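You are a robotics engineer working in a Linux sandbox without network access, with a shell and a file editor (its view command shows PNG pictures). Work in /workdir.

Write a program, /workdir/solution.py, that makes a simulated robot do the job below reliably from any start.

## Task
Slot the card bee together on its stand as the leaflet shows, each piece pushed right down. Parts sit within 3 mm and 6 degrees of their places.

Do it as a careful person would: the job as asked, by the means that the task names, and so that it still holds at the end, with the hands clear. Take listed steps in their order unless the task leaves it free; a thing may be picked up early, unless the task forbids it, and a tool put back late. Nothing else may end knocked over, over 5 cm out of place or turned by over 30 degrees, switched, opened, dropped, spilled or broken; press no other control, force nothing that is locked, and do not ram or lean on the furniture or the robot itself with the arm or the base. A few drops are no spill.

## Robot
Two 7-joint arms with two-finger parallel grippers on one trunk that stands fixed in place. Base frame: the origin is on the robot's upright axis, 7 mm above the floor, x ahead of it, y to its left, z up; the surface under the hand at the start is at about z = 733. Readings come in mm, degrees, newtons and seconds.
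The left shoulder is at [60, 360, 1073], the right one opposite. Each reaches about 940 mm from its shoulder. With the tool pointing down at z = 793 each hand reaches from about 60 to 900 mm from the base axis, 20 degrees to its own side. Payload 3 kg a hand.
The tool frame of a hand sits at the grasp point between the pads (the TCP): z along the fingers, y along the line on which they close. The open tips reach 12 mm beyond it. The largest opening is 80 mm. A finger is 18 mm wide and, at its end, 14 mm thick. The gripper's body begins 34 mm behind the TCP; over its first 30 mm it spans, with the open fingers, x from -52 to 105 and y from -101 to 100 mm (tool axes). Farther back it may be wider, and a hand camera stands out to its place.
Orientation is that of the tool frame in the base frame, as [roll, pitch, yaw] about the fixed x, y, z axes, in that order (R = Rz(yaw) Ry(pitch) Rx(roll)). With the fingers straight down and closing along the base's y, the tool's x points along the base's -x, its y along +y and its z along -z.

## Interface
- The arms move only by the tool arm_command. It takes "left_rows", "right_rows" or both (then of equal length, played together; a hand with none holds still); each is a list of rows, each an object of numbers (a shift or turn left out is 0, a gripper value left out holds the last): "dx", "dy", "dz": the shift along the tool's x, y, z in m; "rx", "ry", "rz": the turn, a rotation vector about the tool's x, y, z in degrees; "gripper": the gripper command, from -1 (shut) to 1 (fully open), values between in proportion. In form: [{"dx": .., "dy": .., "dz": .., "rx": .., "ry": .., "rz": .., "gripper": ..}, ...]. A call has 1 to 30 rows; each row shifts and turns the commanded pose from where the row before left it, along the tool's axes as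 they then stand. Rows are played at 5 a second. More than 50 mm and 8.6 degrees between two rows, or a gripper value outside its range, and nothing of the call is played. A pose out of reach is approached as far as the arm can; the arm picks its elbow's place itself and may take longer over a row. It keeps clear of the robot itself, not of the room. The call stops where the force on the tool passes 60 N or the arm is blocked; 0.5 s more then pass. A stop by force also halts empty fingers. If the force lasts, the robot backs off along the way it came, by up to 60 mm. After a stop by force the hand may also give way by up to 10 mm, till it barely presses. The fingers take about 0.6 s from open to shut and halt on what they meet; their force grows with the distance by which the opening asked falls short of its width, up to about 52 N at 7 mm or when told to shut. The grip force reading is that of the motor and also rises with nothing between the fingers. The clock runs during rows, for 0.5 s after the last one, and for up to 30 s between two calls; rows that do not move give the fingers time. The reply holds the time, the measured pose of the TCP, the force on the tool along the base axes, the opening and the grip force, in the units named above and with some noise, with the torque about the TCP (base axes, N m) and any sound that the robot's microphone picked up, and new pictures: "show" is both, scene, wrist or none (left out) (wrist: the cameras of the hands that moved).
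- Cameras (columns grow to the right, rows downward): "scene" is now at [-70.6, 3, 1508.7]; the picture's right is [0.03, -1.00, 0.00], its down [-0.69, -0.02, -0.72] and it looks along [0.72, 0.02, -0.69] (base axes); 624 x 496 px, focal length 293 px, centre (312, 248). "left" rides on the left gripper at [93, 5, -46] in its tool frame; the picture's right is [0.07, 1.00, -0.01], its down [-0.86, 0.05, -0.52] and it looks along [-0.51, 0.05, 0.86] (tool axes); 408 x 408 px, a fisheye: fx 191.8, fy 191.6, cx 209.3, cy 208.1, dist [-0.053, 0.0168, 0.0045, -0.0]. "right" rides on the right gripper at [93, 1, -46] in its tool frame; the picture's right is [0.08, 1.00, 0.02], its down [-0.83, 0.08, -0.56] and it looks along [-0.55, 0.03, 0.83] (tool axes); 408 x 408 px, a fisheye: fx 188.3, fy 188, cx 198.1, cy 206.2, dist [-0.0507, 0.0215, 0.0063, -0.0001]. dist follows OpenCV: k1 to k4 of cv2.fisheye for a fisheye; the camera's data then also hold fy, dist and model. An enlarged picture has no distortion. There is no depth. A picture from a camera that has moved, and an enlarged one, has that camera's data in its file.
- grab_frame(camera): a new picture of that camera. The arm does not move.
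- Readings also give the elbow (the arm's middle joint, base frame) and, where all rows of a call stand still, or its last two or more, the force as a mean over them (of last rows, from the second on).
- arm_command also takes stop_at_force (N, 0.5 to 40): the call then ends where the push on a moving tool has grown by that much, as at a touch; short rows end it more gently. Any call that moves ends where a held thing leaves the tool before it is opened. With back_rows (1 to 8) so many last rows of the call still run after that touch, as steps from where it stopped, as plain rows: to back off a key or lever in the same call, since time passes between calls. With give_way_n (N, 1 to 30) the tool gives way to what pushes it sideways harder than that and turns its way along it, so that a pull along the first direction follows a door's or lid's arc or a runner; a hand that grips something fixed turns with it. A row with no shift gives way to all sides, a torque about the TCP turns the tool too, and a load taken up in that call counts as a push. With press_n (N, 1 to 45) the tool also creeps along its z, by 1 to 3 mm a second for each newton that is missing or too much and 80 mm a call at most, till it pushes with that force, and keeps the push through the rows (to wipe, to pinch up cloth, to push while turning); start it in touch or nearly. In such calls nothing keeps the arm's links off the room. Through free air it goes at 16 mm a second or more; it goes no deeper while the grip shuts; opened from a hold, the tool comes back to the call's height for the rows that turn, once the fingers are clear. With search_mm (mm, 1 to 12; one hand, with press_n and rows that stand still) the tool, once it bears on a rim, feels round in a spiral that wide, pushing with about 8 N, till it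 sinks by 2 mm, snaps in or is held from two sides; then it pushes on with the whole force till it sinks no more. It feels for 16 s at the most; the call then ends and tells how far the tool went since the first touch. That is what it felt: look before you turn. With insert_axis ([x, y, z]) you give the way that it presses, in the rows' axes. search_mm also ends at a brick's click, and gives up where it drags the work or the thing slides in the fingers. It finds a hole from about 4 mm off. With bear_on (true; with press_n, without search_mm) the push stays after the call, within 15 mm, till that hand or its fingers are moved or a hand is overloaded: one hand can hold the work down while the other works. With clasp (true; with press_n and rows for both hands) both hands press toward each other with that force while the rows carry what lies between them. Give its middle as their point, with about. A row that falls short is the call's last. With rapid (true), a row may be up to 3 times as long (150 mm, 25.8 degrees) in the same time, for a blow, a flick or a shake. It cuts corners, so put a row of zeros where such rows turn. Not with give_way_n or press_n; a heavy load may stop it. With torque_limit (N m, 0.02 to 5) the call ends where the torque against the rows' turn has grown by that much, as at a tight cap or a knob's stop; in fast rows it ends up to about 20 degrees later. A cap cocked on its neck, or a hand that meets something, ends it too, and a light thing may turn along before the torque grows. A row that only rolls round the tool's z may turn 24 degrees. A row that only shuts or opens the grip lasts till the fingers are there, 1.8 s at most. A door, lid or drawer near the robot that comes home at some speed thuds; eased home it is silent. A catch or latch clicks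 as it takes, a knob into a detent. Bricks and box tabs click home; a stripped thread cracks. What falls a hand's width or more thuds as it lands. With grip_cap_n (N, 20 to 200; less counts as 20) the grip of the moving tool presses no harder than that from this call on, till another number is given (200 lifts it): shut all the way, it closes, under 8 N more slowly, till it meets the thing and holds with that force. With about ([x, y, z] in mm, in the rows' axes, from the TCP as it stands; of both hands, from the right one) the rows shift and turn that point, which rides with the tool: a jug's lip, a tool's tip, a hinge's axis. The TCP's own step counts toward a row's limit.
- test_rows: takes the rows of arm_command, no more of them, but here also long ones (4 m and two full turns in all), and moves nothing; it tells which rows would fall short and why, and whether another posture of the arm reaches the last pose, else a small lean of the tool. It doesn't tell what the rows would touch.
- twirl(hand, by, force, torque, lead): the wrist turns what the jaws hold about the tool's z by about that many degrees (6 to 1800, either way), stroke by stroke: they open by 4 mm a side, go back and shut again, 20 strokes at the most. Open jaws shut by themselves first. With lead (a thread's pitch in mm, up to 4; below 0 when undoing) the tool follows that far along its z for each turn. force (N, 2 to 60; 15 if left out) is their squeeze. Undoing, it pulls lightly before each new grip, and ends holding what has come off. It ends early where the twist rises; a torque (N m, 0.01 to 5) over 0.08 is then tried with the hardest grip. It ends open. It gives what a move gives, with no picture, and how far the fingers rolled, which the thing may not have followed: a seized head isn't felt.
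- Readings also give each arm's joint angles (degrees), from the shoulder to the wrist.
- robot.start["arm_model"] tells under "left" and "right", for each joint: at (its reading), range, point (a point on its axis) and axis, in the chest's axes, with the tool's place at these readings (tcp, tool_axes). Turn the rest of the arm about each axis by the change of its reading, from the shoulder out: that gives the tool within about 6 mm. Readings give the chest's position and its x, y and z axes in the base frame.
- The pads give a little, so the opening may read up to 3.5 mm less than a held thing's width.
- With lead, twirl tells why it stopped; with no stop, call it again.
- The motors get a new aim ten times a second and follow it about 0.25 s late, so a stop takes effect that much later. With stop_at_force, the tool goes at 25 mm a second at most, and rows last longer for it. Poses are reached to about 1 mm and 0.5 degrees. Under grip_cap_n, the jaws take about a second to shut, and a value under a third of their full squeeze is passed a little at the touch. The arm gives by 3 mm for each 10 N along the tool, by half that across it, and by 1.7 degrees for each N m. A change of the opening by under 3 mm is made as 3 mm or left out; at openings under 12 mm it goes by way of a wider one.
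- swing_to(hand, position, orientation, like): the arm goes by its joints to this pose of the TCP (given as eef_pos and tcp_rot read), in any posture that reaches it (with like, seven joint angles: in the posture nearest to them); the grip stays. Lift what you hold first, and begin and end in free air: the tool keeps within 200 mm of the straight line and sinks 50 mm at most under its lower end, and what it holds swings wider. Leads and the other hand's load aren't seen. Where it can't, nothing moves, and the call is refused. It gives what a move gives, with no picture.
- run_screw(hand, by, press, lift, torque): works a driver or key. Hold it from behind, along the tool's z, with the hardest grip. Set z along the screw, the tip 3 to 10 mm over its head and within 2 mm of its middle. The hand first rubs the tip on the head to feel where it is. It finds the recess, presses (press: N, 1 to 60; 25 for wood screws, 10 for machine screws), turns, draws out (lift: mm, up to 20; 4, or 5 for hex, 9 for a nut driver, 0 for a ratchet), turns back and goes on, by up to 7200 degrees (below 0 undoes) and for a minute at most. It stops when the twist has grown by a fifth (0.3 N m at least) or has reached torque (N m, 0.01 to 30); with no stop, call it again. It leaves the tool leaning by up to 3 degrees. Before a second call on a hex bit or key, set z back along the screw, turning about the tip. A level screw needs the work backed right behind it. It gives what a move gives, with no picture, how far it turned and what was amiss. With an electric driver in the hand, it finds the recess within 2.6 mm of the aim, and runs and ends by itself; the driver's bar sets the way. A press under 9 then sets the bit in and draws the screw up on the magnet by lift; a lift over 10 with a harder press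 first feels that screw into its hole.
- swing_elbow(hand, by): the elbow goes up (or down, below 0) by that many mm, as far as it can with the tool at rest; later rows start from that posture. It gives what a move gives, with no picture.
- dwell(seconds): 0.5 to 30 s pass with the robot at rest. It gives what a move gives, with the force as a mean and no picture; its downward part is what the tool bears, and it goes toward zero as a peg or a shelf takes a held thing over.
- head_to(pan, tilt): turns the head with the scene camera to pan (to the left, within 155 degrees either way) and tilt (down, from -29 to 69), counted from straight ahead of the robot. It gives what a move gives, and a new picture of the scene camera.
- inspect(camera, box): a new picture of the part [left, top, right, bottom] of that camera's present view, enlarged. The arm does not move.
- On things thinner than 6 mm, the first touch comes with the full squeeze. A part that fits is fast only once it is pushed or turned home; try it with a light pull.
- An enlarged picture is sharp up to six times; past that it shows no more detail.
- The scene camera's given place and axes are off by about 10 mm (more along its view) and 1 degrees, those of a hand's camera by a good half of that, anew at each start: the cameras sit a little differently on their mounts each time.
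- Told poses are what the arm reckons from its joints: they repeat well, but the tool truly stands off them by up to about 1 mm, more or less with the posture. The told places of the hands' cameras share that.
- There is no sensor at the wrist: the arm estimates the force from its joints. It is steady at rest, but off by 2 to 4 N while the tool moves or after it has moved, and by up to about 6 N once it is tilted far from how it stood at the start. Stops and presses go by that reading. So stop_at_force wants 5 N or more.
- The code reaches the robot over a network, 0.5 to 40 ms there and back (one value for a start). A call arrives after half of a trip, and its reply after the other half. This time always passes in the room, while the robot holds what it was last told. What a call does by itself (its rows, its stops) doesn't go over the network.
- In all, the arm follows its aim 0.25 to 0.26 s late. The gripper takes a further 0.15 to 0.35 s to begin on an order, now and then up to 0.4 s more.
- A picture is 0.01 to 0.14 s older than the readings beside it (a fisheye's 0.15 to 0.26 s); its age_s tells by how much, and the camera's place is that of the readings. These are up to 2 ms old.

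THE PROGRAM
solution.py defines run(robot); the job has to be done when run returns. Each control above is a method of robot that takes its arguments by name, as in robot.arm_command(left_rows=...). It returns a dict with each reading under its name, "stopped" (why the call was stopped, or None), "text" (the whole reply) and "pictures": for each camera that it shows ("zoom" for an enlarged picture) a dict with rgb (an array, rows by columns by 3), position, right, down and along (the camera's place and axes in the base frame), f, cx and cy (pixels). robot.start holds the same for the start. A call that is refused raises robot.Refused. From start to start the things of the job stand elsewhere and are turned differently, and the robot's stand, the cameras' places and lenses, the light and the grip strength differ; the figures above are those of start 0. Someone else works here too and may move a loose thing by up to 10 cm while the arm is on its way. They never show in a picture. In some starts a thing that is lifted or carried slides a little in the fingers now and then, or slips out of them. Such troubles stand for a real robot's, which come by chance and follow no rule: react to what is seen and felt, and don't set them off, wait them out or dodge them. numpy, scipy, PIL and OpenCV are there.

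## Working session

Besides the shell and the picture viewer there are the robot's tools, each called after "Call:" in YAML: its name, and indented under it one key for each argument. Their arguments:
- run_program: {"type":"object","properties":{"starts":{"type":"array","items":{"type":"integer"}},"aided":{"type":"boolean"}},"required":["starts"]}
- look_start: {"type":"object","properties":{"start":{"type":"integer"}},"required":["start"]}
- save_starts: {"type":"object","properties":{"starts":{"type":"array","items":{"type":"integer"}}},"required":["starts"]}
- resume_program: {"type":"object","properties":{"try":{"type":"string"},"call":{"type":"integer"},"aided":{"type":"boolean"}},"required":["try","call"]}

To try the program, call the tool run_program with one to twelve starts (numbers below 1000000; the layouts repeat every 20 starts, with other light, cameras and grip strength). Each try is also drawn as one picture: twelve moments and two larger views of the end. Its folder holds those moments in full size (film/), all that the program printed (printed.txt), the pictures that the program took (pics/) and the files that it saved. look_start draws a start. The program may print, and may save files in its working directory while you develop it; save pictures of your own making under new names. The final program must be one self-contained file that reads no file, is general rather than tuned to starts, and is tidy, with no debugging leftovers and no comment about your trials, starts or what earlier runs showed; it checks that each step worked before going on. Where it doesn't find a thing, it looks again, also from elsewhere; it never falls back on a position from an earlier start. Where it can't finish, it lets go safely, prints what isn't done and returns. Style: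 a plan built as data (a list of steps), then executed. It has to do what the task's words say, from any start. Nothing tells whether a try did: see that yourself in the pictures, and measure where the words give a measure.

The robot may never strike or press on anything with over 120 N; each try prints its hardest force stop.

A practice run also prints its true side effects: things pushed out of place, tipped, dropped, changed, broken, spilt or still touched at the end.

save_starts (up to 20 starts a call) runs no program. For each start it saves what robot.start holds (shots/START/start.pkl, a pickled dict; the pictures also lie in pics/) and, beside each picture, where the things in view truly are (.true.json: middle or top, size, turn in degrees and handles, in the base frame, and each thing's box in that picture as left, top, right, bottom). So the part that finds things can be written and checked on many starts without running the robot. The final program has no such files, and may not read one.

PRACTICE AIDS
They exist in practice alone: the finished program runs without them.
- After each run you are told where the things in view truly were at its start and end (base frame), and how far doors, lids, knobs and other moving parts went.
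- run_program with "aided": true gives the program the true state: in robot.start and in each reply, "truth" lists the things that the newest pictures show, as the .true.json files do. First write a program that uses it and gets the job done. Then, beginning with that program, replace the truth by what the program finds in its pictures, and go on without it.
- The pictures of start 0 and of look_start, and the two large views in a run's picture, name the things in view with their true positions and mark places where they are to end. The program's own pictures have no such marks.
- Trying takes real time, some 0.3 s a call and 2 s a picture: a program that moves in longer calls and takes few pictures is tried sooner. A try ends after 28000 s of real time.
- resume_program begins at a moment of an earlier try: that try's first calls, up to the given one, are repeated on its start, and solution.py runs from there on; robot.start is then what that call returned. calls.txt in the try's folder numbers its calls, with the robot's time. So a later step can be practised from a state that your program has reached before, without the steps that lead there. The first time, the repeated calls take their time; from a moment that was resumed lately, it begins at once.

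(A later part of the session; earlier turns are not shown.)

```bash
cd /workdir && cat src/e_handling.py
```

```text
# ---------------------------------------------------------------------------- handling the pieces

# Where the finger tips go on each kind of piece: beside its middle line, and above the end of its slot.
Grip = namedtuple("Grip", "beside above")
GRIPS = {BODY: Grip((-12,), 10), LARGE_DISC: Grip((0,), 28.5), YELLOW_DISC: Grip((-15, 15), 18),
         SMALL_DISC: Grip((-14, 14), 13), FEELERS: Grip((-17, 17), 31), WING: Grip((0,), 50)}
PICK_OPENING, RELEASE_OPENING, WIDE_OPENING, PUSH_OPENINGS = 12.0, 7.5, 24.0, (26.0, 6.0)
SKEW = 20.0
SKIM, HOVER = -0.8, -1.8


def planar(vectors):
    """Vectors seen from above, as complex numbers."""
    return vectors[..., 0] + 1j * vectors[..., 1]


def spatial(number):
    return np.array([number.real, number.imag, 0.0])


# A way to guide a lying piece by its rim: the tool pose just clear of it, the one that bears on it, and the opening.
Cradle = namedtuple("Cradle", "clear bearing opening")


class Cradles:
    """The ways to set both open finger tips against the rim of a lying piece, without squeezing it."""

    def __init__(self, piece):
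        self.piece = piece
        axes = np.exp(1j * np.radians(np.arange(0, 180, 6)))[:, None]
        lanes, half = np.arange(-piece.shape.radius - 20, piece.shape.radius + 20), FINGER.high[0]
        rim = piece.outside(piece.shape.edges.points[piece.shape.edges.colours == RIM])
        rim = (planar(rim - piece.middle) / axes)[:, None]
        across = np.where(np.abs(rim.real - lanes[:, None]) < half, rim.imag, np.nan)
        sides = np.array([np.fmin.reduce(across, axis=-1), np.fmax.reduce(across, axis=-1)])
        ahead, behind = (np.arctan((np.roll(sides, -step, axis=-1) - sides) / step) for step in (4, -4))
        normals = np.exp(0.5j * (ahead + behind)) * np.reshape((1j, -1j), (2, 1, 1))
        usable = ((np.abs(ahead - behind) < 0.6).all(axis=0) & (np.abs(normals.sum(axis=0)) > 0.9)
                  & (np.abs(sides[1] - sides[0] - 46) < 32))
        self.normals = (normals * axes)[:, usable]
        self.contacts = ((lanes + half * np.clip(5 * normals.real, -1, 1) + 1j * sides) * axes)[:, usable]
        self.spots = ((lanes + 1j * sides.mean(axis=0)) * axes)[usable]
        self.headings = np.broadcast_to(np.angle(axes, deg=True), usable.shape)[usable]
        self.openings = (sides[1] - sides[0])[usable]

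    def suiting(self, twist, exact):
        """Those that guide the piece along a twist, the best first.

        The body can also go top first with the tips behind its tab, and any way, though not exactly,
        with its neck loose between them."""
        piece, up = self.piece, self.piece.pose[:3, 2]
        travel = planar(moved(twist, piece.middle))
        force, moment = travel / abs(travel), twist[1, 0] / abs(travel) * (0.6 * piece.shape.radius) ** 2
        if piece.shape is BODY and abs(np.angle(force / planar(up), deg=True)) < 15 and abs(moment) < 16:
            behind = pressing(piece.outside((-14, 0, BODY.low[2])) - FINGER.high[0] * up, heading_of(up), 0)
            yield Cradle(shift(*-5 * up) @ behind, behind, 16)
        if piece.shape is BODY and not exact:
            loose = pressing(piece.outside((-62, 0, 0)), heading_of(up) + 90, 0)
            yield Cradle(loose, loose, 38 * piece.size.value + 4.5)
        yield from self.forked(force, moment)

    def forked(self, force, moment):
        """The tips form a V that gives this force and moment with little friction."""
        moments = moment + np.reshape((-1, 1), (2, 1, 1)) * (0.4 * abs(moment) + 6)
        span = self.contacts[1] - self.contacts[0]
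        second = span / np.abs(span) * (np.linspace(-1.2, 1.2, 25)[:, None]
                                        + 1j * (moments - (self.contacts[0].conj() * force).imag) / np.abs(span))
        slants = np.abs(np.angle([(force - second) / self.normals[0], second / self.normals[1]], deg=True))
        slants = slants.max(axis=0).min(axis=1).max(axis=0)
        order = np.argsort(slants + 10 * np.abs(np.abs(self.normals.sum(axis=0)) - 1.3) + 200 / self.openings)
        for index in order[slants[order] < 26][:60:6]:
            pose = pressing(self.piece.middle + spatial(self.spots[index]), self.headings[index], 0)
            yield Cradle(shift(*-7 * unit(spatial(self.normals[:, index].sum()))) @ pose, pose, self.openings[index])


class Handler(Workshop):
    """Gets a piece into the fingers, however it stands or lies, and carries it."""

    def holding(self):
        return 0.8 < self.arm.opening < 4.4

    # -- a piece that stands

    def holds_on(self, piece, leans=(0, -25, 25, -50, 50)):
        """The ways to hold a piece for slotting it in, as tool poses in its frame."""
        grip = GRIPS[piece.shape]
        return [shift(*np.multiply((x, 0, grip.above), self.size.value)) @ turn("y", lean) @ pointing_down(TIP * UP, flip)
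                for x in grip.beside for lean in leans for flip in (0, 180)]

    def merit_of(self, piece, pose, opening):
        """How well the hand gets to this pose at the piece; minus infinity if it does not."""
        if hand_tilt(pose) > 55 or not self.arm.reaches(pose):
            return -np.inf
        room = self.hand_clearance([pose @ shift(z=-back) for back in (0, 12, 30, 60)], opening, self.others(piece)).min()
        if room < 0:
            return -np.inf
        return (min(room, 3) - hand_tilt(pose) / 6 - abs(self.arm.wrist_turn(pose)) / 200
                - self.arm.distance_to(pose[:3, 3]) / 100)

    def is_wedged(self, piece):
        """Whether the piece stands with its slot on a rail of the rack, and so would take the rack along."""
        return self.rack.distance(piece.outside([(0, y, piece.shape.low[2] + 7) for y in range(-2, 3)])).max() < 0.7

    def presses_beside(self):
        """Poses in which the other hand can hold the rack down beside this one, those with the best leverage first."""
        tops = RACK.faces.points[(RACK.faces.normals[:, 2] > 0) & (RACK.faces.points[:, :2] * (1, -1) > 30).all(axis=1)]
        tops = tops[np.unique(tops // (20, 6, 4), axis=0, return_index=True)[1]]
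        things = self.things + hand_parts(shift(z=25) @ self.arm.tool.pose, CARD) + self.arm.parts[:3]
        for spot in self.rack.outside(tops[np.argsort(-tops[:, 1])]):
            for swing in (0, 30, 60):
                press = pressing(spot, heading_of(-self.rack.pose[:, 1]) + swing, -18)
                way = [press @ shift(z=-back) for back in (220, 150, 100, 50, 12)]
                if (self.helper.reaches(press) and self.hand_clearance(way, 0, things).min() > 5
                        and self.helper.could_follow([way[0], shift(z=-12) @ press])):
                    yield press

    def pull_off(self, piece):
        """Draws the held piece off the rack while the other hand holds that down."""
        arm, helper, press = self.arm, self.helper, next(self.presses_beside(), None)
        if press is None:
            raise Trouble(f"the {piece.shape.name} is wedged on the rack")
        self.travel(helper, press @ shift(z=-220))
        helper.grip(0)
        if self.touch_down(helper, press) is None:
            raise Trouble("the rack is not under the fingers")
        helper.move(shift(z=-5) @ helper.tool.pose, pace=1.5)
        DEBUG('holding down', self.rack.inside(helper.tool.place), hand_heading(press), helper.force, hand_tilt(arm.tool.pose))
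        for _ in range(10):
            arm.rise(3, pace=1.5)
            DEBUG('pull', arm.tool.place[2], helper.force, arm.force)
        helper.rise(12, pace=2)
        helper.go(press @ shift(z=-220), pace=20)
        view = self.look(helper, self.rack.place, 170)
        self.fit([self.rack], [view], {self.rack: 2 * ON_TABLE, view.stance: ARM_ERROR}, 5)
        DEBUG('pulled', self.belief(self.rack, [view]), views=[view, self.look(None, piece.middle, 250)])
        if self.belief(self.rack, [view]) < 0.6:
            arm.move(shift(z=-30) @ arm.tool.pose, pace=2, stop_at_force=8)
            arm.grip(PICK_OPENING)
            raise Trouble(f"the rack comes along with the {piece.shape.name}")

    def best_hold(self, piece, seats):
        """The hold that suits both where the piece stands and one of the seats, or None."""
        if piece.upper_normal[2] > 0.5:
            return None
        options = []
        for hold in self.holds_on(piece):
            merit = self.merit_of(piece, piece.pose @ hold, PICK_OPENING - 2)
            if merit > -np.inf and self.is_wedged(piece):
                merit += self.rack.inside(moved(piece.pose @ hold, (20, 0, -60)))[1] / 2  # room for the other hand
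            if merit > -np.inf:
                options.append((merit + max(self.merit_of(piece, seat @ hold, RELEASE_OPENING) for seat in seats), hold))
        merit, hold = max(options, key=lambda option: option[0], default=(-np.inf, None))
        return hold if merit > -np.inf else None

    def look_aslant(self, piece, pose):
        """A view of the piece's face from beside and above a tool pose at it."""
        sides = [shift(z=100) @ pose @ shift(y=side) for side in (-90, 90)]
        aside = min(sides, key=lambda side: self.arm.distance_to(side[:3, 3]) - 5 * side[2, 3])
        if norm((self.arm.tool.pose - pose)[:2, 3]) < 30:
            self.arm.go(shift(z=100) @ pose, aside)
        else:
            self.travel(self.arm, aside)
        return self.look(self.arm, piece.middle, 110)

    def take(self, piece, hold, opening=PICK_OPENING):
        """Grips a standing piece by its faces, well centred so that nothing is jolted."""
        arm, name = self.arm, piece.shape.name
        arm.grip(opening)
        views = [self.look_aslant(piece, piece.pose @ hold)]
        before = piece.pose  # DEBUG
        base = next(base for base in (self.rack, self.stand, piece) if piece.rides_on(base))
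        self.fit(self.riders(base), views, {base: 2.5 * ON_TABLE}, 8, 400)
        self.fit([piece], views, {piece: (1, 1, 0.5, 2, 1, 2)}, 5, 400)
        if self.belief(piece, views) < SEEN:
            DEBUG('take0', name, step_between(before, piece.pose), self.belief(piece, views), views=views)
            raise Trouble(f"the {name} is not where it was")
        arm.go(piece.pose @ hold @ shift(z=-70), piece.pose @ hold @ shift(z=-34), pace=25)
        arm.settle(piece.pose @ hold @ shift(z=-32), (1, 0.6, 3))
        views.append(self.look(arm, piece.middle + 10 * UP, 55))
        middle = piece.pose  # DEBUG
        self.fit(self.riders(base), views, {base: (1.5, 1.5, 0.4, 0, 0, 0.75), views[0].stance: 2 * ARM_ERROR}, 5, 400)
        self.fit([piece], views, {piece: (0.5, 1, 0.5, 1, 0.5, 1.5), views[0].stance: ARM_ERROR}, 4, 600)
        DEBUG('take', name, step_between(before, middle), step_between(middle, piece.pose), views[0].stance.place, [round(self.belief(piece, [v]), 2) for v in views], round(hand_tilt(piece.pose @ hold)), views=views)
        if self.belief(piece, views[1:]) < SEEN:
            raise Trouble(f"the {name} is not where it was")
        if not arm.move(piece.pose @ hold @ shift(z=-26), piece.pose @ hold, pace=5, stop_at_force=8):
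            raise Trouble(f"the fingers met something at the {name}")
        arm.settle(piece.pose @ hold, (1.0, 0.25, 1.0))
        self.close_on(piece)
        if self.is_wedged(piece):
            self.pull_off(piece)

    def close_on(self, piece):
        arm, opening = self.arm, self.arm.opening
        piece.put(piece.pose, arm.tool)
        arm.grip(0, grip_cap_n=60)
        if arm.opening > CARD + 1.4:  # a piece that is gripped askew needs room to swing
            arm.move(shift(z=12) @ arm.tool.pose, pace=3)
        if not self.holding():
            DEBUG('grip', arm.opening)
            arm.grip(opening)
            self.lose(piece)
            raise Trouble(f"the {piece.shape.name} is not alone between the fingers")
        normal = piece.local[:3, 1]
        piece.local = turn_onto(normal, (0, np.sign(normal[1]), 0)) @ piece.local
        piece.local[1, 3] = 0

    def carry(self, piece, end):
        """Takes the held piece to the tool pose `end`: clear of everything, low and over bare table where it can."""
        arm = self.arm
        start = shift(z=22) @ arm.tool.pose
        places = [start[:3, 3]]
        for heading in hand_heading(start) + np.arange(0, 360, 45):
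            line = start[:3, 3] + np.outer(np.arange(10, 400, 10), towards(heading))
            places.append(line[np.argmax(self.off_work(line) > 45)])
        places += [self.rack.outside((BOARD.high + 50) * (x, y, 0)) for x in (-1, 1) for y in (-1, 1)]
        beside = [self.stand.outside(towards(heading) * (195, 125, 0)) for heading in range(0, 360, 45)]
        lifts = [shift(*place[:2] - start[:2, 3], lift) @ start for place in places for lift in (0, 25, 50, 85)]
        turned = [shift(*place[:2] - end[:2, 3], height - end[2, 3]) @ end for place in places[1:] + beside
                  for height in (start[2, 3], start[2, 3] + 85, end[2, 3])]

        def toll(spots):
            return (1 + (spots[..., 2] - self.table.place[2]) / 50 + 9 * (self.inland(spots) < 90)
                    + 8 * (self.off_work(spots) < 25))

        way = self.way_through(lifts + turned + [end], moved(np.linalg.inv(arm.tool.pose), piece.skin[::2]),
                               self.others(piece) + [self.slab] + self.helper.parts[:3], toll,
                               lambda distance: np.minimum(1.5 + distance / 20, 7))
        DEBUG('route', way and [(pose[:3, 3] - self.table.place).round().tolist() for pose in way])
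        if way is None:
            high = self.table.place[2] + 260
            way = [start, *(shift(z=high - pose[2, 3]) @ pose for pose in (start, end)), end]
        arm.go(start, pace=6)
        arm.go(*way[1:], pace=22, twist=6)

    # -- a piece that lies

    def stroke(self, way, opening, depth, pace=5.0, widen=0.0):
        """Lowers the finger tips till they touch, aims `depth` below the touch, and follows the way."""
        arm = self.arm
        arm.grip(opening)
        self.travel(arm, way[0] @ shift(z=-100))
        height = self.touch_down(arm, way[0])
        level = shift(z=0 if height is None else height - depth)
        for first, last in itertools.pairwise(way):
            if not arm.move(level @ first, level @ last, pace=pace, twist=pace / 2, stop_at_force=15 + 20 * (depth > 0)):
                break
        DEBUG('stroke', arm.name, way[0][:3, 3], round(hand_heading(way[0])), round(hand_tilt(way[0])), round(opening), height and round(height, 1), step_between(level @ way[-1], arm.tool.pose)[:3], arm.force)
        arm.grip(min(opening + widen, 80))
        arm.move(shift(z=depth + 5) @ arm.tool.pose, pace=1.5)
        arm.go(arm.tool.pose @ shift(z=-100), pace=20)

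    def sight_lying(self, piece):
        """Measures a piece that lies on the table near the hand."""
        near_bee = self.off_bee(piece.middle) < 160
        self.arm.go(shift(z=120 * near_bee) @ self.arm.tool.pose,
                    pointing_down(piece.middle + (115 + 120 * near_bee) * UP, hand_heading(self.arm.tool.pose)))
< truncated lines 260-270 >
...   def push(self, piece, motions, exact=False):
        """Pushes a lying piece along an arc, by the first of the motions for which there is a cradle and room."""
        cradles, others = Cradles(piece), self.others(piece)
        for motion in motions:
            twist = logm(motion).real
            length = norm(moved(twist, piece.middle))
            arc = expm(np.linspace(0, twist, 4 * int(max(length / 60, abs(twist[1, 0]) * 6) + 1) + 1))
            inland, room = self.inland(swept(arc, [piece.middle])), self.clearance(piece.skin[::2], arc, others)
            if (length < 0.5 or inland.min() < min(inland[0], inland[-1], 45) - 1
                    or (room < np.minimum(room[0] - 0.5 + np.linspace(0, length / 20, len(arc)), 8)).any()):
                continue
            for (clear, bearing, opening), flip in itertools.product(cradles.suiting(twist, exact), (0, 180)):
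                way = [clear, *arc @ bearing, motion @ clear] @ turn("z", flip)
                if (all(map(self.arm.reaches, way)) and self.hand_clearance(way[:1], opening, [piece])[0] > 1.2
                        and self.hand_clearance(way, opening, others).min() > 2.5
                        and self.hand_clearance(way[-1:], opening + 16, others)[0] > 2.5):
                    DEBUG('push', piece.shape.name, piece.middle, moved(motion, piece.middle), round(np.degrees(twist[1, 0])))
                    self.stroke([way[0], *way[1::4], way[-1]], opening, SKIM, widen=16)
                    piece.put(motion @ piece.pose, self.table)
                    return self.sight_lying(piece)
        return None

    def legs_towards(self, piece, goal):
        """Motions of a lying piece that bring it nearer to a pose, by way of bare table; the best first."""
        def toll(spots):
            return (1 + np.interp(self.off_work(spots), (0, 40, piece.shape.radius + 50), (60, 4, 0))
                    + np.interp(self.inland(spots), (0, 45, 90), (60, 4, 0))
                    + np.interp(self.arm.distance_to(spots), (320, 385, REACH - 100, REACH), (30, 0, 0, 10)))

        spots = np.array([piece.middle, moved(goal, piece.shape.middle * self.size.value)] + [
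            piece.middle + length * towards(heading) for length in (45, 100, 170, 260) for heading in range(0, 360, 12)])
        costs = fares(spots, toll)
        left = dijkstra(costs, indices=1)
        swing = wrapped(heading_of(goal[:, 2]) - heading_of(piece.pose[:, 2]))
        legs = [(left[index] + 2 * abs(wrapped(swing - part)), index, part) for index in range(1, len(spots))
                for part in {np.clip(swing, -100, 100), swing / 2, 0, -35, 35}
                if norm(spots[index] - spots[0]) < 300 and (index == 1 or self.inland(spots[index]) > 45)]
        for rest, index, part in sorted(legs, key=lambda leg: leg[0] + 0.7 * costs[0, leg[1]] + self.variety.uniform(0, 25)):
            if rest < left[0] + 2 * abs(swing) + 100:
                yield shift(*(spots[index] - spots[0])[:2]) @ about(piece.middle, turn("z", part))

    def pass_on(self, piece):
        """Pushes a lying piece to the working arm's free place; False if it was not moved."""
        for leg in range(12):
            way = (self.bay - piece.middle)[:2]
            if norm(way) < 70 or not self.push(piece, self.legs_towards(piece, shift(*way) @ piece.pose)):
                break
        return leg > 0

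    def brink_grip(self, piece):
        """The level tool pose for taking a piece at the front or the left edge, and that edge."""
        margin = max(piece.shape.high[0], -piece.shape.low[0]) + 35
        options = []
        for inward, along, heading in (((1, 0, 0), (0, -1, 0), -SKEW), ((0, -1, 0), (1, 0, 0), SKEW - 90)):
            spot = np.multiply(along, margin) + CARD / 2 * UP
            pose = self.slab.pose @ pointing_down(spot, heading - 90) @ turn("x", 90) @ shift(z=-TIP - 7.5)
            edge = (np.multiply(along, margin - 25), np.multiply(along, margin + 110)), inward
            options.append((abs(self.arm.distance_to(pose[:3, 3]) - 400), pose, edge))
        for _, pose, edge in sorted(options, key=lambda option: option[0]):
            if self.arm.could_follow([one @ shift(z=-45) for one in self.raising(pose, 70)[::-1]] + [pose]):
                return np.linalg.inv(self.slab.pose) @ pose, edge
        raise Trouble("the table's edge is out of reach")

    @staticmethod
    def raising(pose, length):
        """Tool poses that raise a lying piece like a lid, about a line `length` ahead of the level hand."""
        ahead, hinge = pose[:3, 2], moved(pose, (0, 0, length))
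        axis = unit(np.cross(UP, ahead))
        return [shift(*(60 * ahead + 10 * UP) * angle / 90) @ about(hinge, poses_from([0, 0, 0, *angle * axis])) @ pose
                for angle in range(0, 91, 18)]

    def sight_edge(self, ends, inward):
        view = self.look_from(self.arm, self.slab.outside(np.mean(ends, axis=0)), 180 if inward[1] else 90, 280, 150)
        before = self.slab.pose  # DEBUG
        self.find_table_edge(view, ends, inward, np.arange(-40, 40, 1.0), np.arange(-2, 2.1, 0.5))
        self.fit([self.slab], [view], {self.slab: 2 * ON_TABLE}, 5)
        DEBUG('edge', inward, step_between(before, self.slab.pose), views=[view], extra=[self.slab])

    def push_to_brink(self, piece):
        """Pushes a lying piece till its top juts over the table's edge; returns the hold there, or None."""
        level, edge = self.brink_grip(piece)
        self.sight_edge(*edge)
        holds = [hold for hold in self.holds_on(piece, [0]) if (piece.pose @ hold)[2, 1] * level[2, 1] > 0]

        def short_of_brink(hold, distance):
            return self.slab.pose @ level @ shift(z=distance) @ np.linalg.inv(hold)

        hold = max(holds, key=lambda hold: self.inland(moved(short_of_brink(hold, 0), piece.shape.middle)))
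        for _ in range(18):
            pose = piece.pose @ hold
            miss = step_between(self.slab.pose @ level, pose)
            gap = -self.inland(moved(pose, [(-9, 0, TIP), (9, 0, TIP)])).max()
            DEBUG('miss', miss[::2], round(gap, 1))
            if abs(miss[4]) < 11 + miss[2] / 15 and abs(miss[0]) < 25 and miss[2] < 110:
                if 2 < gap < 7:
                    return hold
                aim = pose @ shift(z=gap - 4.5 + 10 * (gap < -25))
                view = self.push(piece, [aim @ turn("y", -share * miss[4]) @ np.linalg.inv(pose) for share in (1, 0.5, 0)],
                                 exact=gap < 2)
                if view:
                    self.fit([self.slab], [view], {self.slab: ON_TABLE}, 3)
                    continue
            if not self.push(piece, self.legs_towards(piece, short_of_brink(hold, 75))):
                break
        return None

    def take_at_brink(self, piece):
        """Takes a lying piece by its faces at the table's edge. The right arm only passes it on to the left."""
        arm = self.arm
        if arm.side < 0:
            return self.pass_on(piece)
        hold = self.push_to_brink(piece)
        if hold is None:
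            return False
        pose = shift(z=1) @ piece.pose @ hold
        arc = self.raising(pose, hold[2, 3] - piece.shape.low[2] * self.size.value)
        arm.grip(WIDE_OPENING)
        self.travel(arm, arc[-1] @ shift(z=-45))
        arm.go(*(one @ shift(z=-45) for one in arc[::-1]), twist=6)
        arm.settle(pose @ shift(z=-40), (1, 1, 2))
        arm.move(pose, pace=5, stop_at_force=10)
        self.close_on(piece)
        arm.go(*(shift(z=4) @ one for one in arc), pace=12, twist=6)
        arm.raise_elbow()
        return True

    # -- a piece that leans or is lodged

    def slides_of(self, piece):
        """Straight slides towards the bare table, the better ones first: the way, its shifts, and the gain at each."""
        base = self.rack if self.off_rack(piece.middle) < self.off_bee(piece.middle) else self.stand
        slides, skin = [], piece.skin[::3]
        for heading in heading_of(base.pose[:, 0]) + np.arange(0, 360, 15):
            shifts = np.array([shift(*length * towards(heading)) for length in range(0, 150, 6)])
            room, middles = self.clearance(skin, shifts, self.others(piece)), swept(shifts, [piece.middle])[:, 0]
            gains = np.minimum(self.off_work(swept(shifts, skin)), 50).mean(axis=1) - np.arange(len(shifts))
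            free = (room > min(-2.5, room[0] - 1)) & (self.inland(middles) > 45)
            slides.append((towards(heading), shifts, (gains - gains[0]) * np.cumprod(free)))
        slides.sort(key=lambda slide: -slide[2].max() * self.variety.uniform(0.8, 1))
        return [slide for slide in slides[:10] if slide[2].max() > max(3, slides[0][2].max() / 3)]

    def slide_from(self, piece, spots, shifts, gains, opening, depth, overlap=0):
        """Makes a slide with the finger tips on the first of the spots at which the hand has room for it."""
        def has_room(poses, things):
            return (self.hand_clearance(poses, opening, things + [self.slab]) > 1.2) & [*map(self.arm.reaches, poses)]

        for lean in (12 * (depth > 0), -20, 20, -42, 42):
            poses = np.array([pressing(spot, heading_of(shifts[1, :, 3]) + swing, lean)
                              for swing in (0, 180, 30, -150, -30, 150, 90, -90) for spot in spots])
            for pose in poses[has_room(poses, self.others(piece) + [piece] * (depth < 0))][:6]:
                met = self.hand_clearance(shifts[:6] @ shift(z=overlap) @ pose, opening, [piece]) < 0.3
                way = shifts @ shifts[np.argmax(met)] @ pose
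                gained = gains * np.cumprod(has_room([pose @ shift(z=-25), *way], self.others(piece)))[1:] * met.any()
                if gained.max() > max(3, gains.max() / 3):
                    DEBUG('slide', piece.shape.name, depth, overlap, lean, round(gained.max()), shifts[np.argmax(gained), :2, 3])
                    self.stroke([pose, way[np.argmax(gained)]], opening, depth, 4)
                    piece.put(shifts[np.argmax(gained)] @ piece.pose, self.table)
                    return True
        return False

    def shove_clear(self, piece):
        """Pushes a piece by its rim off what it lies on or against, with the tips as far down as there is room."""
        middle_plane, slides = piece.outside(piece.shape.skin * (1, 0, 1)), self.slides_of(piece)
        for sink, opening in itertools.product((16, 10, 6, 3, 0), PUSH_OPENINGS):
            for way, shifts, gains in slides:
                lane = middle_plane[np.abs((middle_plane - piece.middle) @ np.cross(UP, way)) < 10]
                rear = lane[lane @ way < (lane @ way).min() + 3].mean(axis=0)
                spots = [rear - back * way + aside * np.cross(UP, way) - sink * UP
                         for back, aside in ((14, 0), (22, 0), (7, 0), (14, -7), (14, 7))]
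                if self.slide_from(piece, spots, shifts, gains, opening, HOVER, sink / 3):
                    return True
        return False

    def drag_clear(self, piece):
        """Draws a piece a short way by a light press on its face, where its rim is out of reach."""
        faces = piece.shape.faces
        inner = (faces.normals @ piece.pose[2, :3] > 0.6) & (piece.shape.solids[0].flat_distance(faces.points) < -4)
        spots = piece.outside(faces.points[inner])
        spots = spots[np.argsort(norm(spots - piece.middle) + 4 * spots[:, 2])][::len(spots) // 8 + 1]
        return inner.any() and any(self.slide_from(piece, spots, shifts[:6], gains[:6], min(PUSH_OPENINGS), 3)
                                   for _, shifts, gains in self.slides_of(piece)[:4])

    def pinches_on(self, piece):
        """Ways to pinch whatever part of a piece is uppermost, as tool poses."""
        normal, skin = piece.upper_normal, piece.skin
        level = unit(np.cross(normal, UP))
        plane = np.eye(4)
        plane[:3] = np.c_[level, normal, np.cross(level, normal), piece.middle]
        slant = 90 - angle_between(normal, UP)
        for lean, across in itertools.product((0, -25, 25), (0, -10, 10, -20, 20, -40, 40)):
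            lane = plane @ turn("y", lean) @ shift(x=across)
            points = moved(np.linalg.inv(lane), skin)
            top = points[np.abs(points[:, 0]) < 3, 2].max(initial=-999)
            if (piece.distance(moved(lane, [(x, 0, top - 7) for x in (-3, 0, 3)])) < 0).sum() >= 2:
                for mismatch, flip in itertools.product({min(slant, limit) for limit in (0, 12, 25)}, (0, 180)):
                    yield lane @ shift(z=top - 6) @ turn("x", -mismatch) @ pointing_down((TIP - 7) * UP, flip)

    def fish_out(self, piece):
        """Pinches a piece that cannot be used as it stands, and lays it on the bare table."""
        options = [(self.merit_of(piece, pose, 18) - norm((pose[:3, 3] - piece.middle)[:2]) / 30
                    - 20 * abs(pose[:3, 2] @ piece.upper_normal), pose) for pose in self.pinches_on(piece)]
        merit, pose = max(options, key=lambda option: option[0], default=(-np.inf, None))
        if merit == -np.inf:
            return False
        self.take(piece, np.linalg.inv(piece.pose) @ pose, 18)
        self.lay_down(piece)
        return True

    def lay_down(self, piece):
        """Lays the held piece on the arm's free place, tipping it away from the edges."""
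        arm = self.arm
        pose = pointing_down(self.bay, 225) @ turn("x", -25)
        lowest = moved(pose @ piece.local, piece.shape.skin * self.size.value)[:, 2].min()
        pose = shift(z=max(self.table.place[2] - lowest + 2, 25)) @ pose
        self.carry(piece, shift(z=20) @ pose)
        arm.move(pose, pace=4, stop_at_force=8)
        arm.grip(70)
        self.lose(piece)
        arm.rise(60, pace=15)

    def retrieve(self, piece):
        """Brings a piece that cannot be taken as it is a stage further, in the best way for which there is room."""
        flat = piece.skin[:, 2].max() < self.table.place[2] + 2 * CARD
        try:
            for action in (self.take_at_brink if flat else self.fish_out, self.shove_clear, self.drag_clear):
                for self.arm, self.helper in (self.arms, self.arms[::-1]):
                    self.park_both()
                    if action(piece):
                        return
        finally:
            self.arm, self.helper = self.arms
        raise Trouble(f"there is no room for the fingers at the {piece.shape.name}")

    def fetch(self, piece, seats):
        """Gets the piece into the fingers so that it can be put into one of the seats."""
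        for _ in range(8):
            if piece not in self.things:
                raise Trouble(f"the {piece.shape.name} was not found")
            hold = self.best_hold(piece, seats)
            if hold is None:
                self.retrieve(piece)
            else:
                self.take(piece, hold)
            if self.held:
                return
            self.take_stock()
        raise Trouble(f"the {piece.shape.name} does not come free")
```

```bash
cd /workdir && cat src/f_job.py
```

```text
# ---------------------------------------------------------------------------- building the bee

# A place in the bee: the kind of piece, the kind it is slotted onto, and where and how turned it sits there.
Joint = namedtuple("Joint", "shape host x z heading")
MIDDLE = Joint(LARGE_DISC, BODY, 0, 0, 90)
NEAT, PASSABLE = 0.6, 0.9
BEE_HEADING = -65.0
WEDGED_ROOM = 100.0  # at a wedged piece the hand leans this far back, to let the other one hold the rack
BEE_OUTLINE = np.array([(-103, 0, 0), (99, 0, 0), *itertools.product((-72, 72), (-22, 22), [0]),
                        *itertools.product(range(-72, 73, 24), (-45, 45), [0])])


class Builder(Handler):
    """The steps of the job."""

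    def __init__(self, robot):
        super().__init__(robot)
        self.site, self.stand_set = None, False
        self.vantage = Frame()
        self.mounted = {}

    # -- setting out the work

    @property
    def rack_drawn(self):
        return self.rack.local[:3, 3] - self.rack_home

    def best_layout(self):
        """How far to slide the rack, and a site for the stand, so that all is in reach and has room."""
        outline = BEE_OUTLINE * self.size.value
        sites = self.table.pose @ table_poses(range(320, 760, 10), range(-400, 200, 10), [BEE_HEADING])
        outlines = swept(sites, outline)
        usable = ((self.arm.distance_to(outlines[:, 2:]).max(axis=1) < REACH)
                  & (self.off_rack(outlines + self.rack_drawn).min(axis=1) > 15))
        sites = self.stand.pose[None] if self.stand_set else sites[usable]
        outlines = swept(sites, outline)
        leaning = [WEDGED_ROOM * (piece in self.things and self.is_wedged(piece)) for piece in self.pieces]
        holders = self.rack.outside([(x, y + 10 + more, 0) for (_, x, y, *_), more in zip(STOCK, leaning)])
        options = []
        for slide in itertools.product(range(0, -200, -20), range(0, 440, 20), [0]):
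            if self.arm.distance_to(holders + slide).max() < REACH:
                gaps, *on_return = (self.off_rack(outlines - stage).min(axis=1)
                                    for stage in np.linspace(slide, -self.rack_drawn, 6))
                costs = (np.maximum(0, 260 - self.inland(sites[:, :3, 3])) + np.maximum(0, 130 - gaps) + 999 * (gaps < 85)
                         + 999 * (sites[:, 1, 3] > self.rack.place[1] + slide[1] - 250)
                         + (80 + 0.15 * norm(slide)) * any(slide) + 4 * np.clip(20 - np.min(on_return, axis=0), 0, 40)
                         + 3 * max(0, self.arm.distance_to(holders + slide).max() - REACH + 15))
                options.append((costs.min(), slide, np.argmin(costs)))
        cost, slide, index = min(options, default=(999, 0, 0))
        if cost >= 999:
            raise Trouble("there is no room to build")
        return np.array(slide), sites[index]

    def slide_rack(self, slide, pace):
        """Slides the rack by the free strip along its front."""
        stock = self.riders(self.rack)[1:]

        def merit(way):
            return all(map(self.arm.reaches, way)), min(*self.hand_clearance(way[:1], 76, stock),
                                                        *self.hand_clearance(way[1:], 76, self.others(self.rack)))

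        presses = [pressing(self.rack.outside((x, -114, 8)), heading_of(-self.rack.pose[:, 1]), lean)
                   for x in (52, 7, -38) for lean in (-10, -15, -20)]
        self.stroke(max(([press, shift(*slide) @ press] for press in presses), key=merit), 76, 5.5, pace)
        self.rack.local = shift(*slide) @ self.rack.local
        self.park(self.arm)
        self.refind(self.rack)

    def make_room(self):
        """Slides the rack if its pieces are out of reach or leave no good site for the stand."""
        self.park(self.helper)
        for _ in range(3):
            slide, self.site = self.best_layout()
            if not slide.any():
                return
            self.slide_rack(slide, pace=2)
        raise Trouble("the rack does not slide")

    def return_rack(self):
        """Slides the rack back to where it stood, as far as it keeps clear of the bee."""
        def cost(slide):
            gaps = self.off_rack(self.stand.outside(BEE_OUTLINE) - np.linspace(0, slide, 20)[:, None]).min(axis=1)
            return norm(self.rack_drawn + slide) + np.interp(gaps[1:].min(), (4, 12, 25), (999, 20, 0)) * slide.any()

        for _ in range(3):
            slide = min(np.array(list(itertools.product(range(-80, 240, 8), range(-480, 80, 8), [0]))), key=cost)
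            if norm(slide) < 15 or norm(self.rack_drawn) < 35:
                break
            self.park(self.helper)
            self.slide_rack(slide, pace=5)
        if norm(self.rack_drawn) > 50:
            print("Not done: the rack is not all the way back")

    def set_stand(self):
        """Carries the stand by its block to the site."""
        arm, site = self.helper, self.site
        if self.stand.pose[:3, 0] @ site[:3, 0] < 0:
            self.stand.local = self.stand.local @ turn("z", 180)
        holds = [pointing_down((0, 0, 32 * self.size.value - 1), side) for side in (0, 180)]
        hold = min(holds, key=lambda hold: max(abs(arm.wrist_turn(pose @ hold)) for pose in (self.stand.pose, site)))
        self.park(self.arm)
        arm.grip(55)
        self.travel(arm, shift(z=70) @ self.stand.pose @ hold)
        view = self.look(arm, self.stand.middle, 75)
        self.fit([self.stand], [view], {self.stand: 2 * ON_TABLE, view.stance: ARM_ERROR}, 6)
        if self.belief(self.stand, [view]) < SEEN:
            raise Trouble("the stand is not where it was")
        if not arm.move(self.stand.pose @ hold, pace=5, stop_at_force=10):
            raise Trouble("the fingers met something above the stand")
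        arm.grip(0)
        if not 20 < arm.opening < 34:
            raise Trouble("the stand's block is not between the fingers")
        halfway = poses_along(self.stand.pose, site, norm(site[:3, 3] - self.stand.place) / 2 + 1, 360)[0]
        detour = max(0, 100 - self.off_rack(np.linspace(self.stand.place, site[:3, 3], 9)[2:]).min()) * self.rack.pose[:3, 0]
        carried = (arm.move(shift(z=4) @ arm.tool.pose, pace=2)
                   and arm.move(*(shift(z=4) @ pose @ hold for pose in (shift(*2 * detour) @ halfway, site)), pace=20, twist=5))
        arm.move(shift(z=(site @ hold)[2, 3] - arm.tool.place[2]) @ arm.tool.pose, pace=2, stop_at_force=10)
        stood = arm.tool.pose @ np.linalg.inv(hold)
        self.stand.local = shift(*stood[:2, 3]) @ turn("z", heading_of(stood[:, 0]))
        arm.grip(80)
        if not carried:
            raise Trouble("the stand did not get to its site")
        self.stand_set = True
        self.post_helper()

    def post_helper(self):
        """Puts the right hand where its camera sees the faces of all the bee's pieces."""
        aim = self.stand.place + 75 * UP
        post = max((self.lookout(self.helper, aim, heading_of(self.stand.pose[:, 0]) + angle, 420, 0.55, -25)
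                    for angle in (-45, -37, -30, 30, -60)), key=self.helper.reaches)
        if np.abs(step_between(self.helper.tool.pose, post)).max() > 40:
            self.helper.grip(80)
            self.travel(self.helper, post)
            self.vantage = Frame()
            view = self.watch(self.stand.place + 45 * UP)
            self.fit(self.riders(self.stand), [view], {self.vantage: 3 * ARM_ERROR, self.stand: ON_TABLE}, 10, 600)
            DEBUG('post', self.vantage.place, self.belief(self.stand, [view]), views=[view])
            if self.belief(self.stand, [view]) < SEEN:
                raise Trouble("the stand is not where it was")

    def watch(self, target):
        view = self.look(self.helper, target, 95)
        view.stance = self.vantage
        return view

    # -- slotting a piece in

    def host_of(self, joint):
        return next(part for part in (self.stand, *self.mounted.values()) if part.shape is joint.host)

    def seats_of(self, joint):
        """Where the joint's piece belongs; all but the body are the same either way round."""
        seat = self.host_of(joint).pose @ shift(*np.multiply((joint.x, 0, joint.z), self.size.value))
        return [seat @ turn("z", joint.heading + flip) for flip in ((0,) if joint.shape is BODY else (0, 180))]

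    def seat_of(self, joint, piece):
        return max(self.seats_of(joint), key=lambda seat: seat[:3, 0] @ piece.pose[:3, 0])

    def misfit(self, joint, piece):
        return step_between(self.seat_of(joint, piece), piece.pose)

    def lead_of(self, joint):
        """How far above its seat the piece begins to enter."""
        skin = joint.host.skin
        mouth = skin[norm(skin[:, :2] - (joint.x, 0)) < 7, 2].max()
        return (mouth - joint.z - joint.shape.low[2]) * self.size.value

    def is_in_slot(self, joint, piece):
        miss = self.misfit(joint, piece)
        return piece in self.things and norm(miss[:2]) < 10 and abs(miss[2]) < self.lead_of(joint) - 5 and norm(miss[3:]) < 25

    def error_of(self, joint):
        """What share of the tolerance the mounted piece uses up; a wing also answers for its disc."""
        miss = self.misfit(joint, self.mounted[joint])
        return max(norm(miss[:2]) / 3, miss[2] / 2.2, norm(miss[3:]) / 6, joint.shape is WING and self.error_of(MIDDLE))

    def sight_joint(self, joint, piece):
        """Measures the held piece against its slot, with the cameras of both hands."""
        host = self.host_of(joint)
        mouth = self.seat_of(joint, piece)[:3, 3] + (self.lead_of(joint) + piece.shape.low[2] * self.size.value) * UP
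        views = [self.watch(mouth), self.look(self.arm, mouth, 75)]
        bee = [part for part in self.things if host.rides_on(part)]
        held_as = piece.local
        b = [self.stand.pose, piece.local, host.local, self.vantage.place]  # DEBUG
        self.fit(self.riders(self.stand), views, {self.stand: 2 * ON_TABLE, self.vantage: ARM_ERROR}, 7, 400)
        if self.try_poses(piece, views[:1], [piece.pose], 4 * IN_PLANE) < SURE:
            self.find(piece, views[:1], scatter(piece.pose, 20 * IN_PLANE, 5000), 3 * IN_PLANE)
        self.fit(bee + [piece], views, {**{part: PLAY for part in bee}, self.stand: (1, 1, 0.3, 0, 0, 0.5),
                                        piece: (1, 0.2, 1, 0.4, 1, 0.4), self.vantage: ARM_ERROR}, 2.5, 100)
        DEBUG('sight', step_between(b[0], self.stand.pose), step_between(b[1], piece.local), step_between(b[2], host.local), self.vantage.place - b[3], [round(self.belief(p, [v]), 2) for p in (host, piece) for v in views], views=views)
        for part in (host, piece):
            if self.belief(part, views) < 0.6:
                piece.local = held_as
                raise Trouble(f"the {part.shape.name} is not where it should be")

    def above_seat(self, joint, piece, height):
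        return self.seat_of(joint, piece) @ shift(z=height) @ np.linalg.inv(piece.local)

    def bring(self, joint, piece):
        """Carries the held piece to above its slot, clear of what is built so far."""
        top = max(thing.skin[:, 2].max() for thing in self.riders(self.stand))
        seats = self.seats_of(joint)
        tools = [seat @ np.linalg.inv(piece.local) for seat in seats]
        tool = max(tools, key=lambda tool: (self.arm.reaches(tool), self.merit_of(piece, tool, CARD) > -np.inf,
                                            min(norm(wrist_of(tool) - wrist_of(self.helper.tool.pose)), 240), -tool[0, 0]))
        self.carry(piece, shift(z=top + 22 - seats[0][2, 3] - piece.shape.low[2] * self.size.value) @ tool)
        self.sight_joint(joint, piece)
        self.arm.go(self.above_seat(joint, piece, self.misfit(joint, piece)[2]), pace=8, twist=4)

    def slot_in(self, joint, piece):
        """Lowers the held piece into its slot; where it catches, it is drawn out and measured anew."""
        arm, lead = self.arm, self.lead_of(joint)
        for _ in range(5):
            arm.move(self.above_seat(joint, piece, lead + 4), pace=5, stop_at_force=8)
            self.check_grip(piece)
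            self.sight_joint(joint, piece)
            arm.settle(self.above_seat(joint, piece, lead + 2))
            if arm.move(self.above_seat(joint, piece, lead - 10), pace=2, stop_at_force=7) and self.sink(joint, piece):
                return
        raise Trouble(f"the {piece.shape.name} does not go into its slot")

    def sink(self, joint, piece):
        """Slides the held piece down its slot till it is nearly home; False if it catches on the way."""
        self.arm.move(self.above_seat(joint, piece, 2.5), pace=4, twist=2, stop_at_force=9)
        self.check_grip(piece)
        DEBUG('sink', self.misfit(joint, piece))
        return self.misfit(joint, piece)[2] < 6

    def check_grip(self, piece):
        if not self.holding():
            raise Trouble(f"the {piece.shape.name} slipped out of the fingers")

    def push_home(self, joint, piece):
        """Pushes the held piece right down in its slot and lets go of it."""
        arm = self.arm
        if joint.shape is WING:  # the disc has play, and the wing draws it square
            self.mounted[MIDDLE].put(self.seat_of(MIDDLE, self.mounted[MIDDLE]), self.host_of(MIDDLE))
        arm.settle(self.above_seat(joint, piece, 1.5), (0.4, 0.3, 1.0))
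        free = arm.move(self.above_seat(joint, piece, -1.2), pace=1.5, stop_at_force=8)
        DEBUG('home', free, self.misfit(joint, piece), arm.force, arm.opening)
        self.check_grip(piece)
        piece.put(piece.pose, self.host_of(joint))
        self.mounted[joint] = piece
        arm.grip(RELEASE_OPENING)
        arm.go(arm.tool.pose @ shift(z=-26), pace=4)

    def sight_bee(self, views, pieces):
        bee = self.riders(self.stand)
        stances = {view.stance: ARM_ERROR for view in views[:-1]}
        self.fit(bee, views, {self.stand: 1.5 * ON_TABLE, **stances}, 5, 200)
        for piece in pieces:
            self.fit(self.riders(piece), views, {piece: (1, 1, 2, 2, 2, 4)}, 6, 400)
        self.fit(bee, views, {**{part: PLAY for part in bee}, self.stand: (1, 1, 0.3, 0, 0, 0.5), **stances}, 2, 1)

    def true_up(self, joint):
        """Looks whether the piece sits right down and square, and sets it right if not."""
        piece = self.mounted[joint]
        for tries_left in (3, 2, 1, 0):
            pose = min((piece.pose @ hold for hold in self.holds_on(piece, [0])),
                       key=lambda pose: (not self.arm.reaches(pose), pose[0, 0]))
            own = self.look_aslant(piece, pose)
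            views = [self.watch(piece.middle), own]
            self.sight_bee(views, [piece.parent] * (joint.shape is WING) + [piece])
            DEBUG('seated', self.misfit(joint, piece), joint.shape is WING and self.misfit(MIDDLE, piece.parent), [round(self.belief(p, views), 2) for p in self.riders(self.stand)], views=views)
            if self.belief(piece, views) < 0.55:
                self.lose(piece)
                raise Trouble(f"the {piece.shape.name} is not in its place")
            hold = self.best_hold(piece, [self.seat_of(joint, piece)]) if tries_left else None
            if self.error_of(joint) < (PASSABLE if hold is None else NEAT):
                return
            if hold is None:
                raise Trouble(f"the {piece.shape.name} does not sit true")
            self.take(piece, hold)
            del self.mounted[joint]
            if not self.sink(joint, piece):
                self.slot_in(joint, piece)
            self.push_home(joint, piece)

    def piece_for(self, joint):
        """The piece to use: the one in hand, one that has fallen on or by the bee, else the handiest."""
        spare = [piece for piece in self.pieces if piece.shape is joint.shape and piece not in self.mounted.values()]
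        return max(spare, key=lambda piece: (
            piece is self.held, piece in self.things, self.is_in_slot(joint, piece), self.off_bee(piece.middle) < 0,
            self.best_hold(piece, self.seats_of(joint)) is not None))

    def mount(self, joint):
        piece = self.mounted.get(joint) or self.piece_for(joint)
        self.post_helper()
        if piece is not self.held and self.is_in_slot(joint, piece):
            piece.put(piece.pose, self.host_of(joint))
            self.mounted[joint] = piece
        else:
            if piece is not self.held:
                if piece.parent is self.rack and self.arm.distance_to(piece.middle) > REACH + 12:
                    self.make_room()
                self.fetch(piece, self.seats_of(joint))
                self.post_helper()
            self.bring(joint, piece)
            self.slot_in(joint, piece)
            self.push_home(joint, piece)
        self.true_up(joint)

    def inspect_bee(self):
        """Looks the whole bee over from three sides and sets right what has shifted."""
        self.post_helper()
        for limit in (NEAT, PASSABLE, PASSABLE):
            aim = self.host_of(MIDDLE).middle + 15 * UP
            views = [self.look_from(self.arm, aim, heading, 260, 125) for heading in (95, 165)]
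            views.insert(0, self.watch(aim))
            self.sight_bee(views, [piece for piece in self.mounted.values() if piece.shape is not BODY])
            for joint, piece in self.mounted.items():
                DEBUG('  bee', piece.shape.name, self.misfit(joint, piece), round(self.belief(piece, views), 2))
            DEBUG('inspected', views=views)
            if min(self.belief(piece, views) for piece in self.mounted.values()) < 0.55:
                raise Trouble("a piece of the bee is not in its place")
            crooked = [joint for joint, piece in self.mounted.items()
                       if self.error_of(joint) > limit and not (joint is MIDDLE and self.riders(piece)[1:])]
            if not crooked:
                return
            for joint in crooked:
                self.true_up(joint)
        raise Trouble("the bee does not sit true")

    # -- after a mishap

    def lose(self, piece):
        for rider in self.riders(piece):
            super().lose(rider)
        self.mounted = {joint: piece for joint, piece in self.mounted.items() if piece in self.things}

    def back_off(self):
        """Frees both hands from the work; a piece that is still held stays in the fingers."""
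        self.arm.play([{}])
        if self.held and self.is_wedged(self.held):
            self.arm.grip(PICK_OPENING)
        if self.helper.opening > 1:
            self.helper.grip(80)
        for piece in self.pieces:
            if piece.parent is self.helper.tool or (piece is self.held and not self.holding()):
                self.lose(piece)
        for arm in (self.helper, self.arm):
            if arm.tool.place[2] < self.table.place[2] + 200:
                way = -arm.tool.pose[:3, 2] + (UP if self.held else 0)
                arm.move(shift(*45 * unit(way)) @ arm.tool.pose, pace=6)
            if arm is self.helper and norm(arm.tool.place - self.arm.tool.place) < 200:
                arm.move(arm.tool.pose @ shift(z=-150), pace=20)

    def recover(self):
        self.back_off()
        self.take_stock()

    def clear_hands(self):
        self.back_off()
        if self.held:
            self.lay_down(self.held)
        self.park_both()


Step = namedtuple("Step", "title action joint", defaults=[None])
PLAN = [
    Step("find the things", Builder.survey),
    Step("bring the rack within reach", Builder.make_room),
    Step("set out the stand", Builder.set_stand),
    Step("body into the stand", Builder.mount, Joint(BODY, STAND, 12, 75, 0)),
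    Step("large disc onto the middle", Builder.mount, MIDDLE),
    Step("front yellow disc", Builder.mount, Joint(YELLOW_DISC, BODY, -24, 0, 90)),
    Step("rear yellow disc", Builder.mount, Joint(YELLOW_DISC, BODY, 24, 0, 90)),
    Step("front small disc", Builder.mount, Joint(SMALL_DISC, BODY, -48, 0, 90)),
    Step("rear small disc", Builder.mount, Joint(SMALL_DISC, BODY, 48, 0, 90)),
    Step("feelers onto the head", Builder.mount, Joint(FEELERS, BODY, -88, 12, 90)),
    Step("check what the wings will cover", Builder.inspect_bee),
    Step("far wing", Builder.mount, Joint(WING, LARGE_DISC, 17, 22, 90)),
    Step("near wing", Builder.mount, Joint(WING, LARGE_DISC, -17, 22, 90)),
    Step("slide the rack back", Builder.return_rack),
    Step("check the whole bee", Builder.inspect_bee),
    Step("hands clear", Builder.clear_hands),
]
TRIES = 8


def run(robot):
    execute(Builder(robot), set())


def execute(builder, done):
    robot, failures, troubled = builder.robot, Counter(), False

    def open_steps():
        return [step for step in PLAN if step not in done or (step.joint and step.joint not in builder.mounted)]

    while open_steps() and max(failures.values(), default=0) < TRIES:
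        step = open_steps()[0]
        try:
            STEP(builder, step.title, done, troubled)
            if troubled and done:
                builder.recover()
            else:
                step.action(builder, *filter(None, [step.joint]))
                done.add(step)
            troubled = False
        except (Trouble, robot.Refused) as trouble:
            print(f"{step.title}: {trouble}")
            DEBUG('TROUBLE', trouble)
            failures[step] += 1
            troubled = True
    if open_steps():
        print("Not done:", "; ".join(step.title for step in open_steps()[:-1]))
        try:
            builder.clear_hands()
        except (Trouble, robot.Refused) as trouble:
            print("The hands could not be cleared:", trouble)
```

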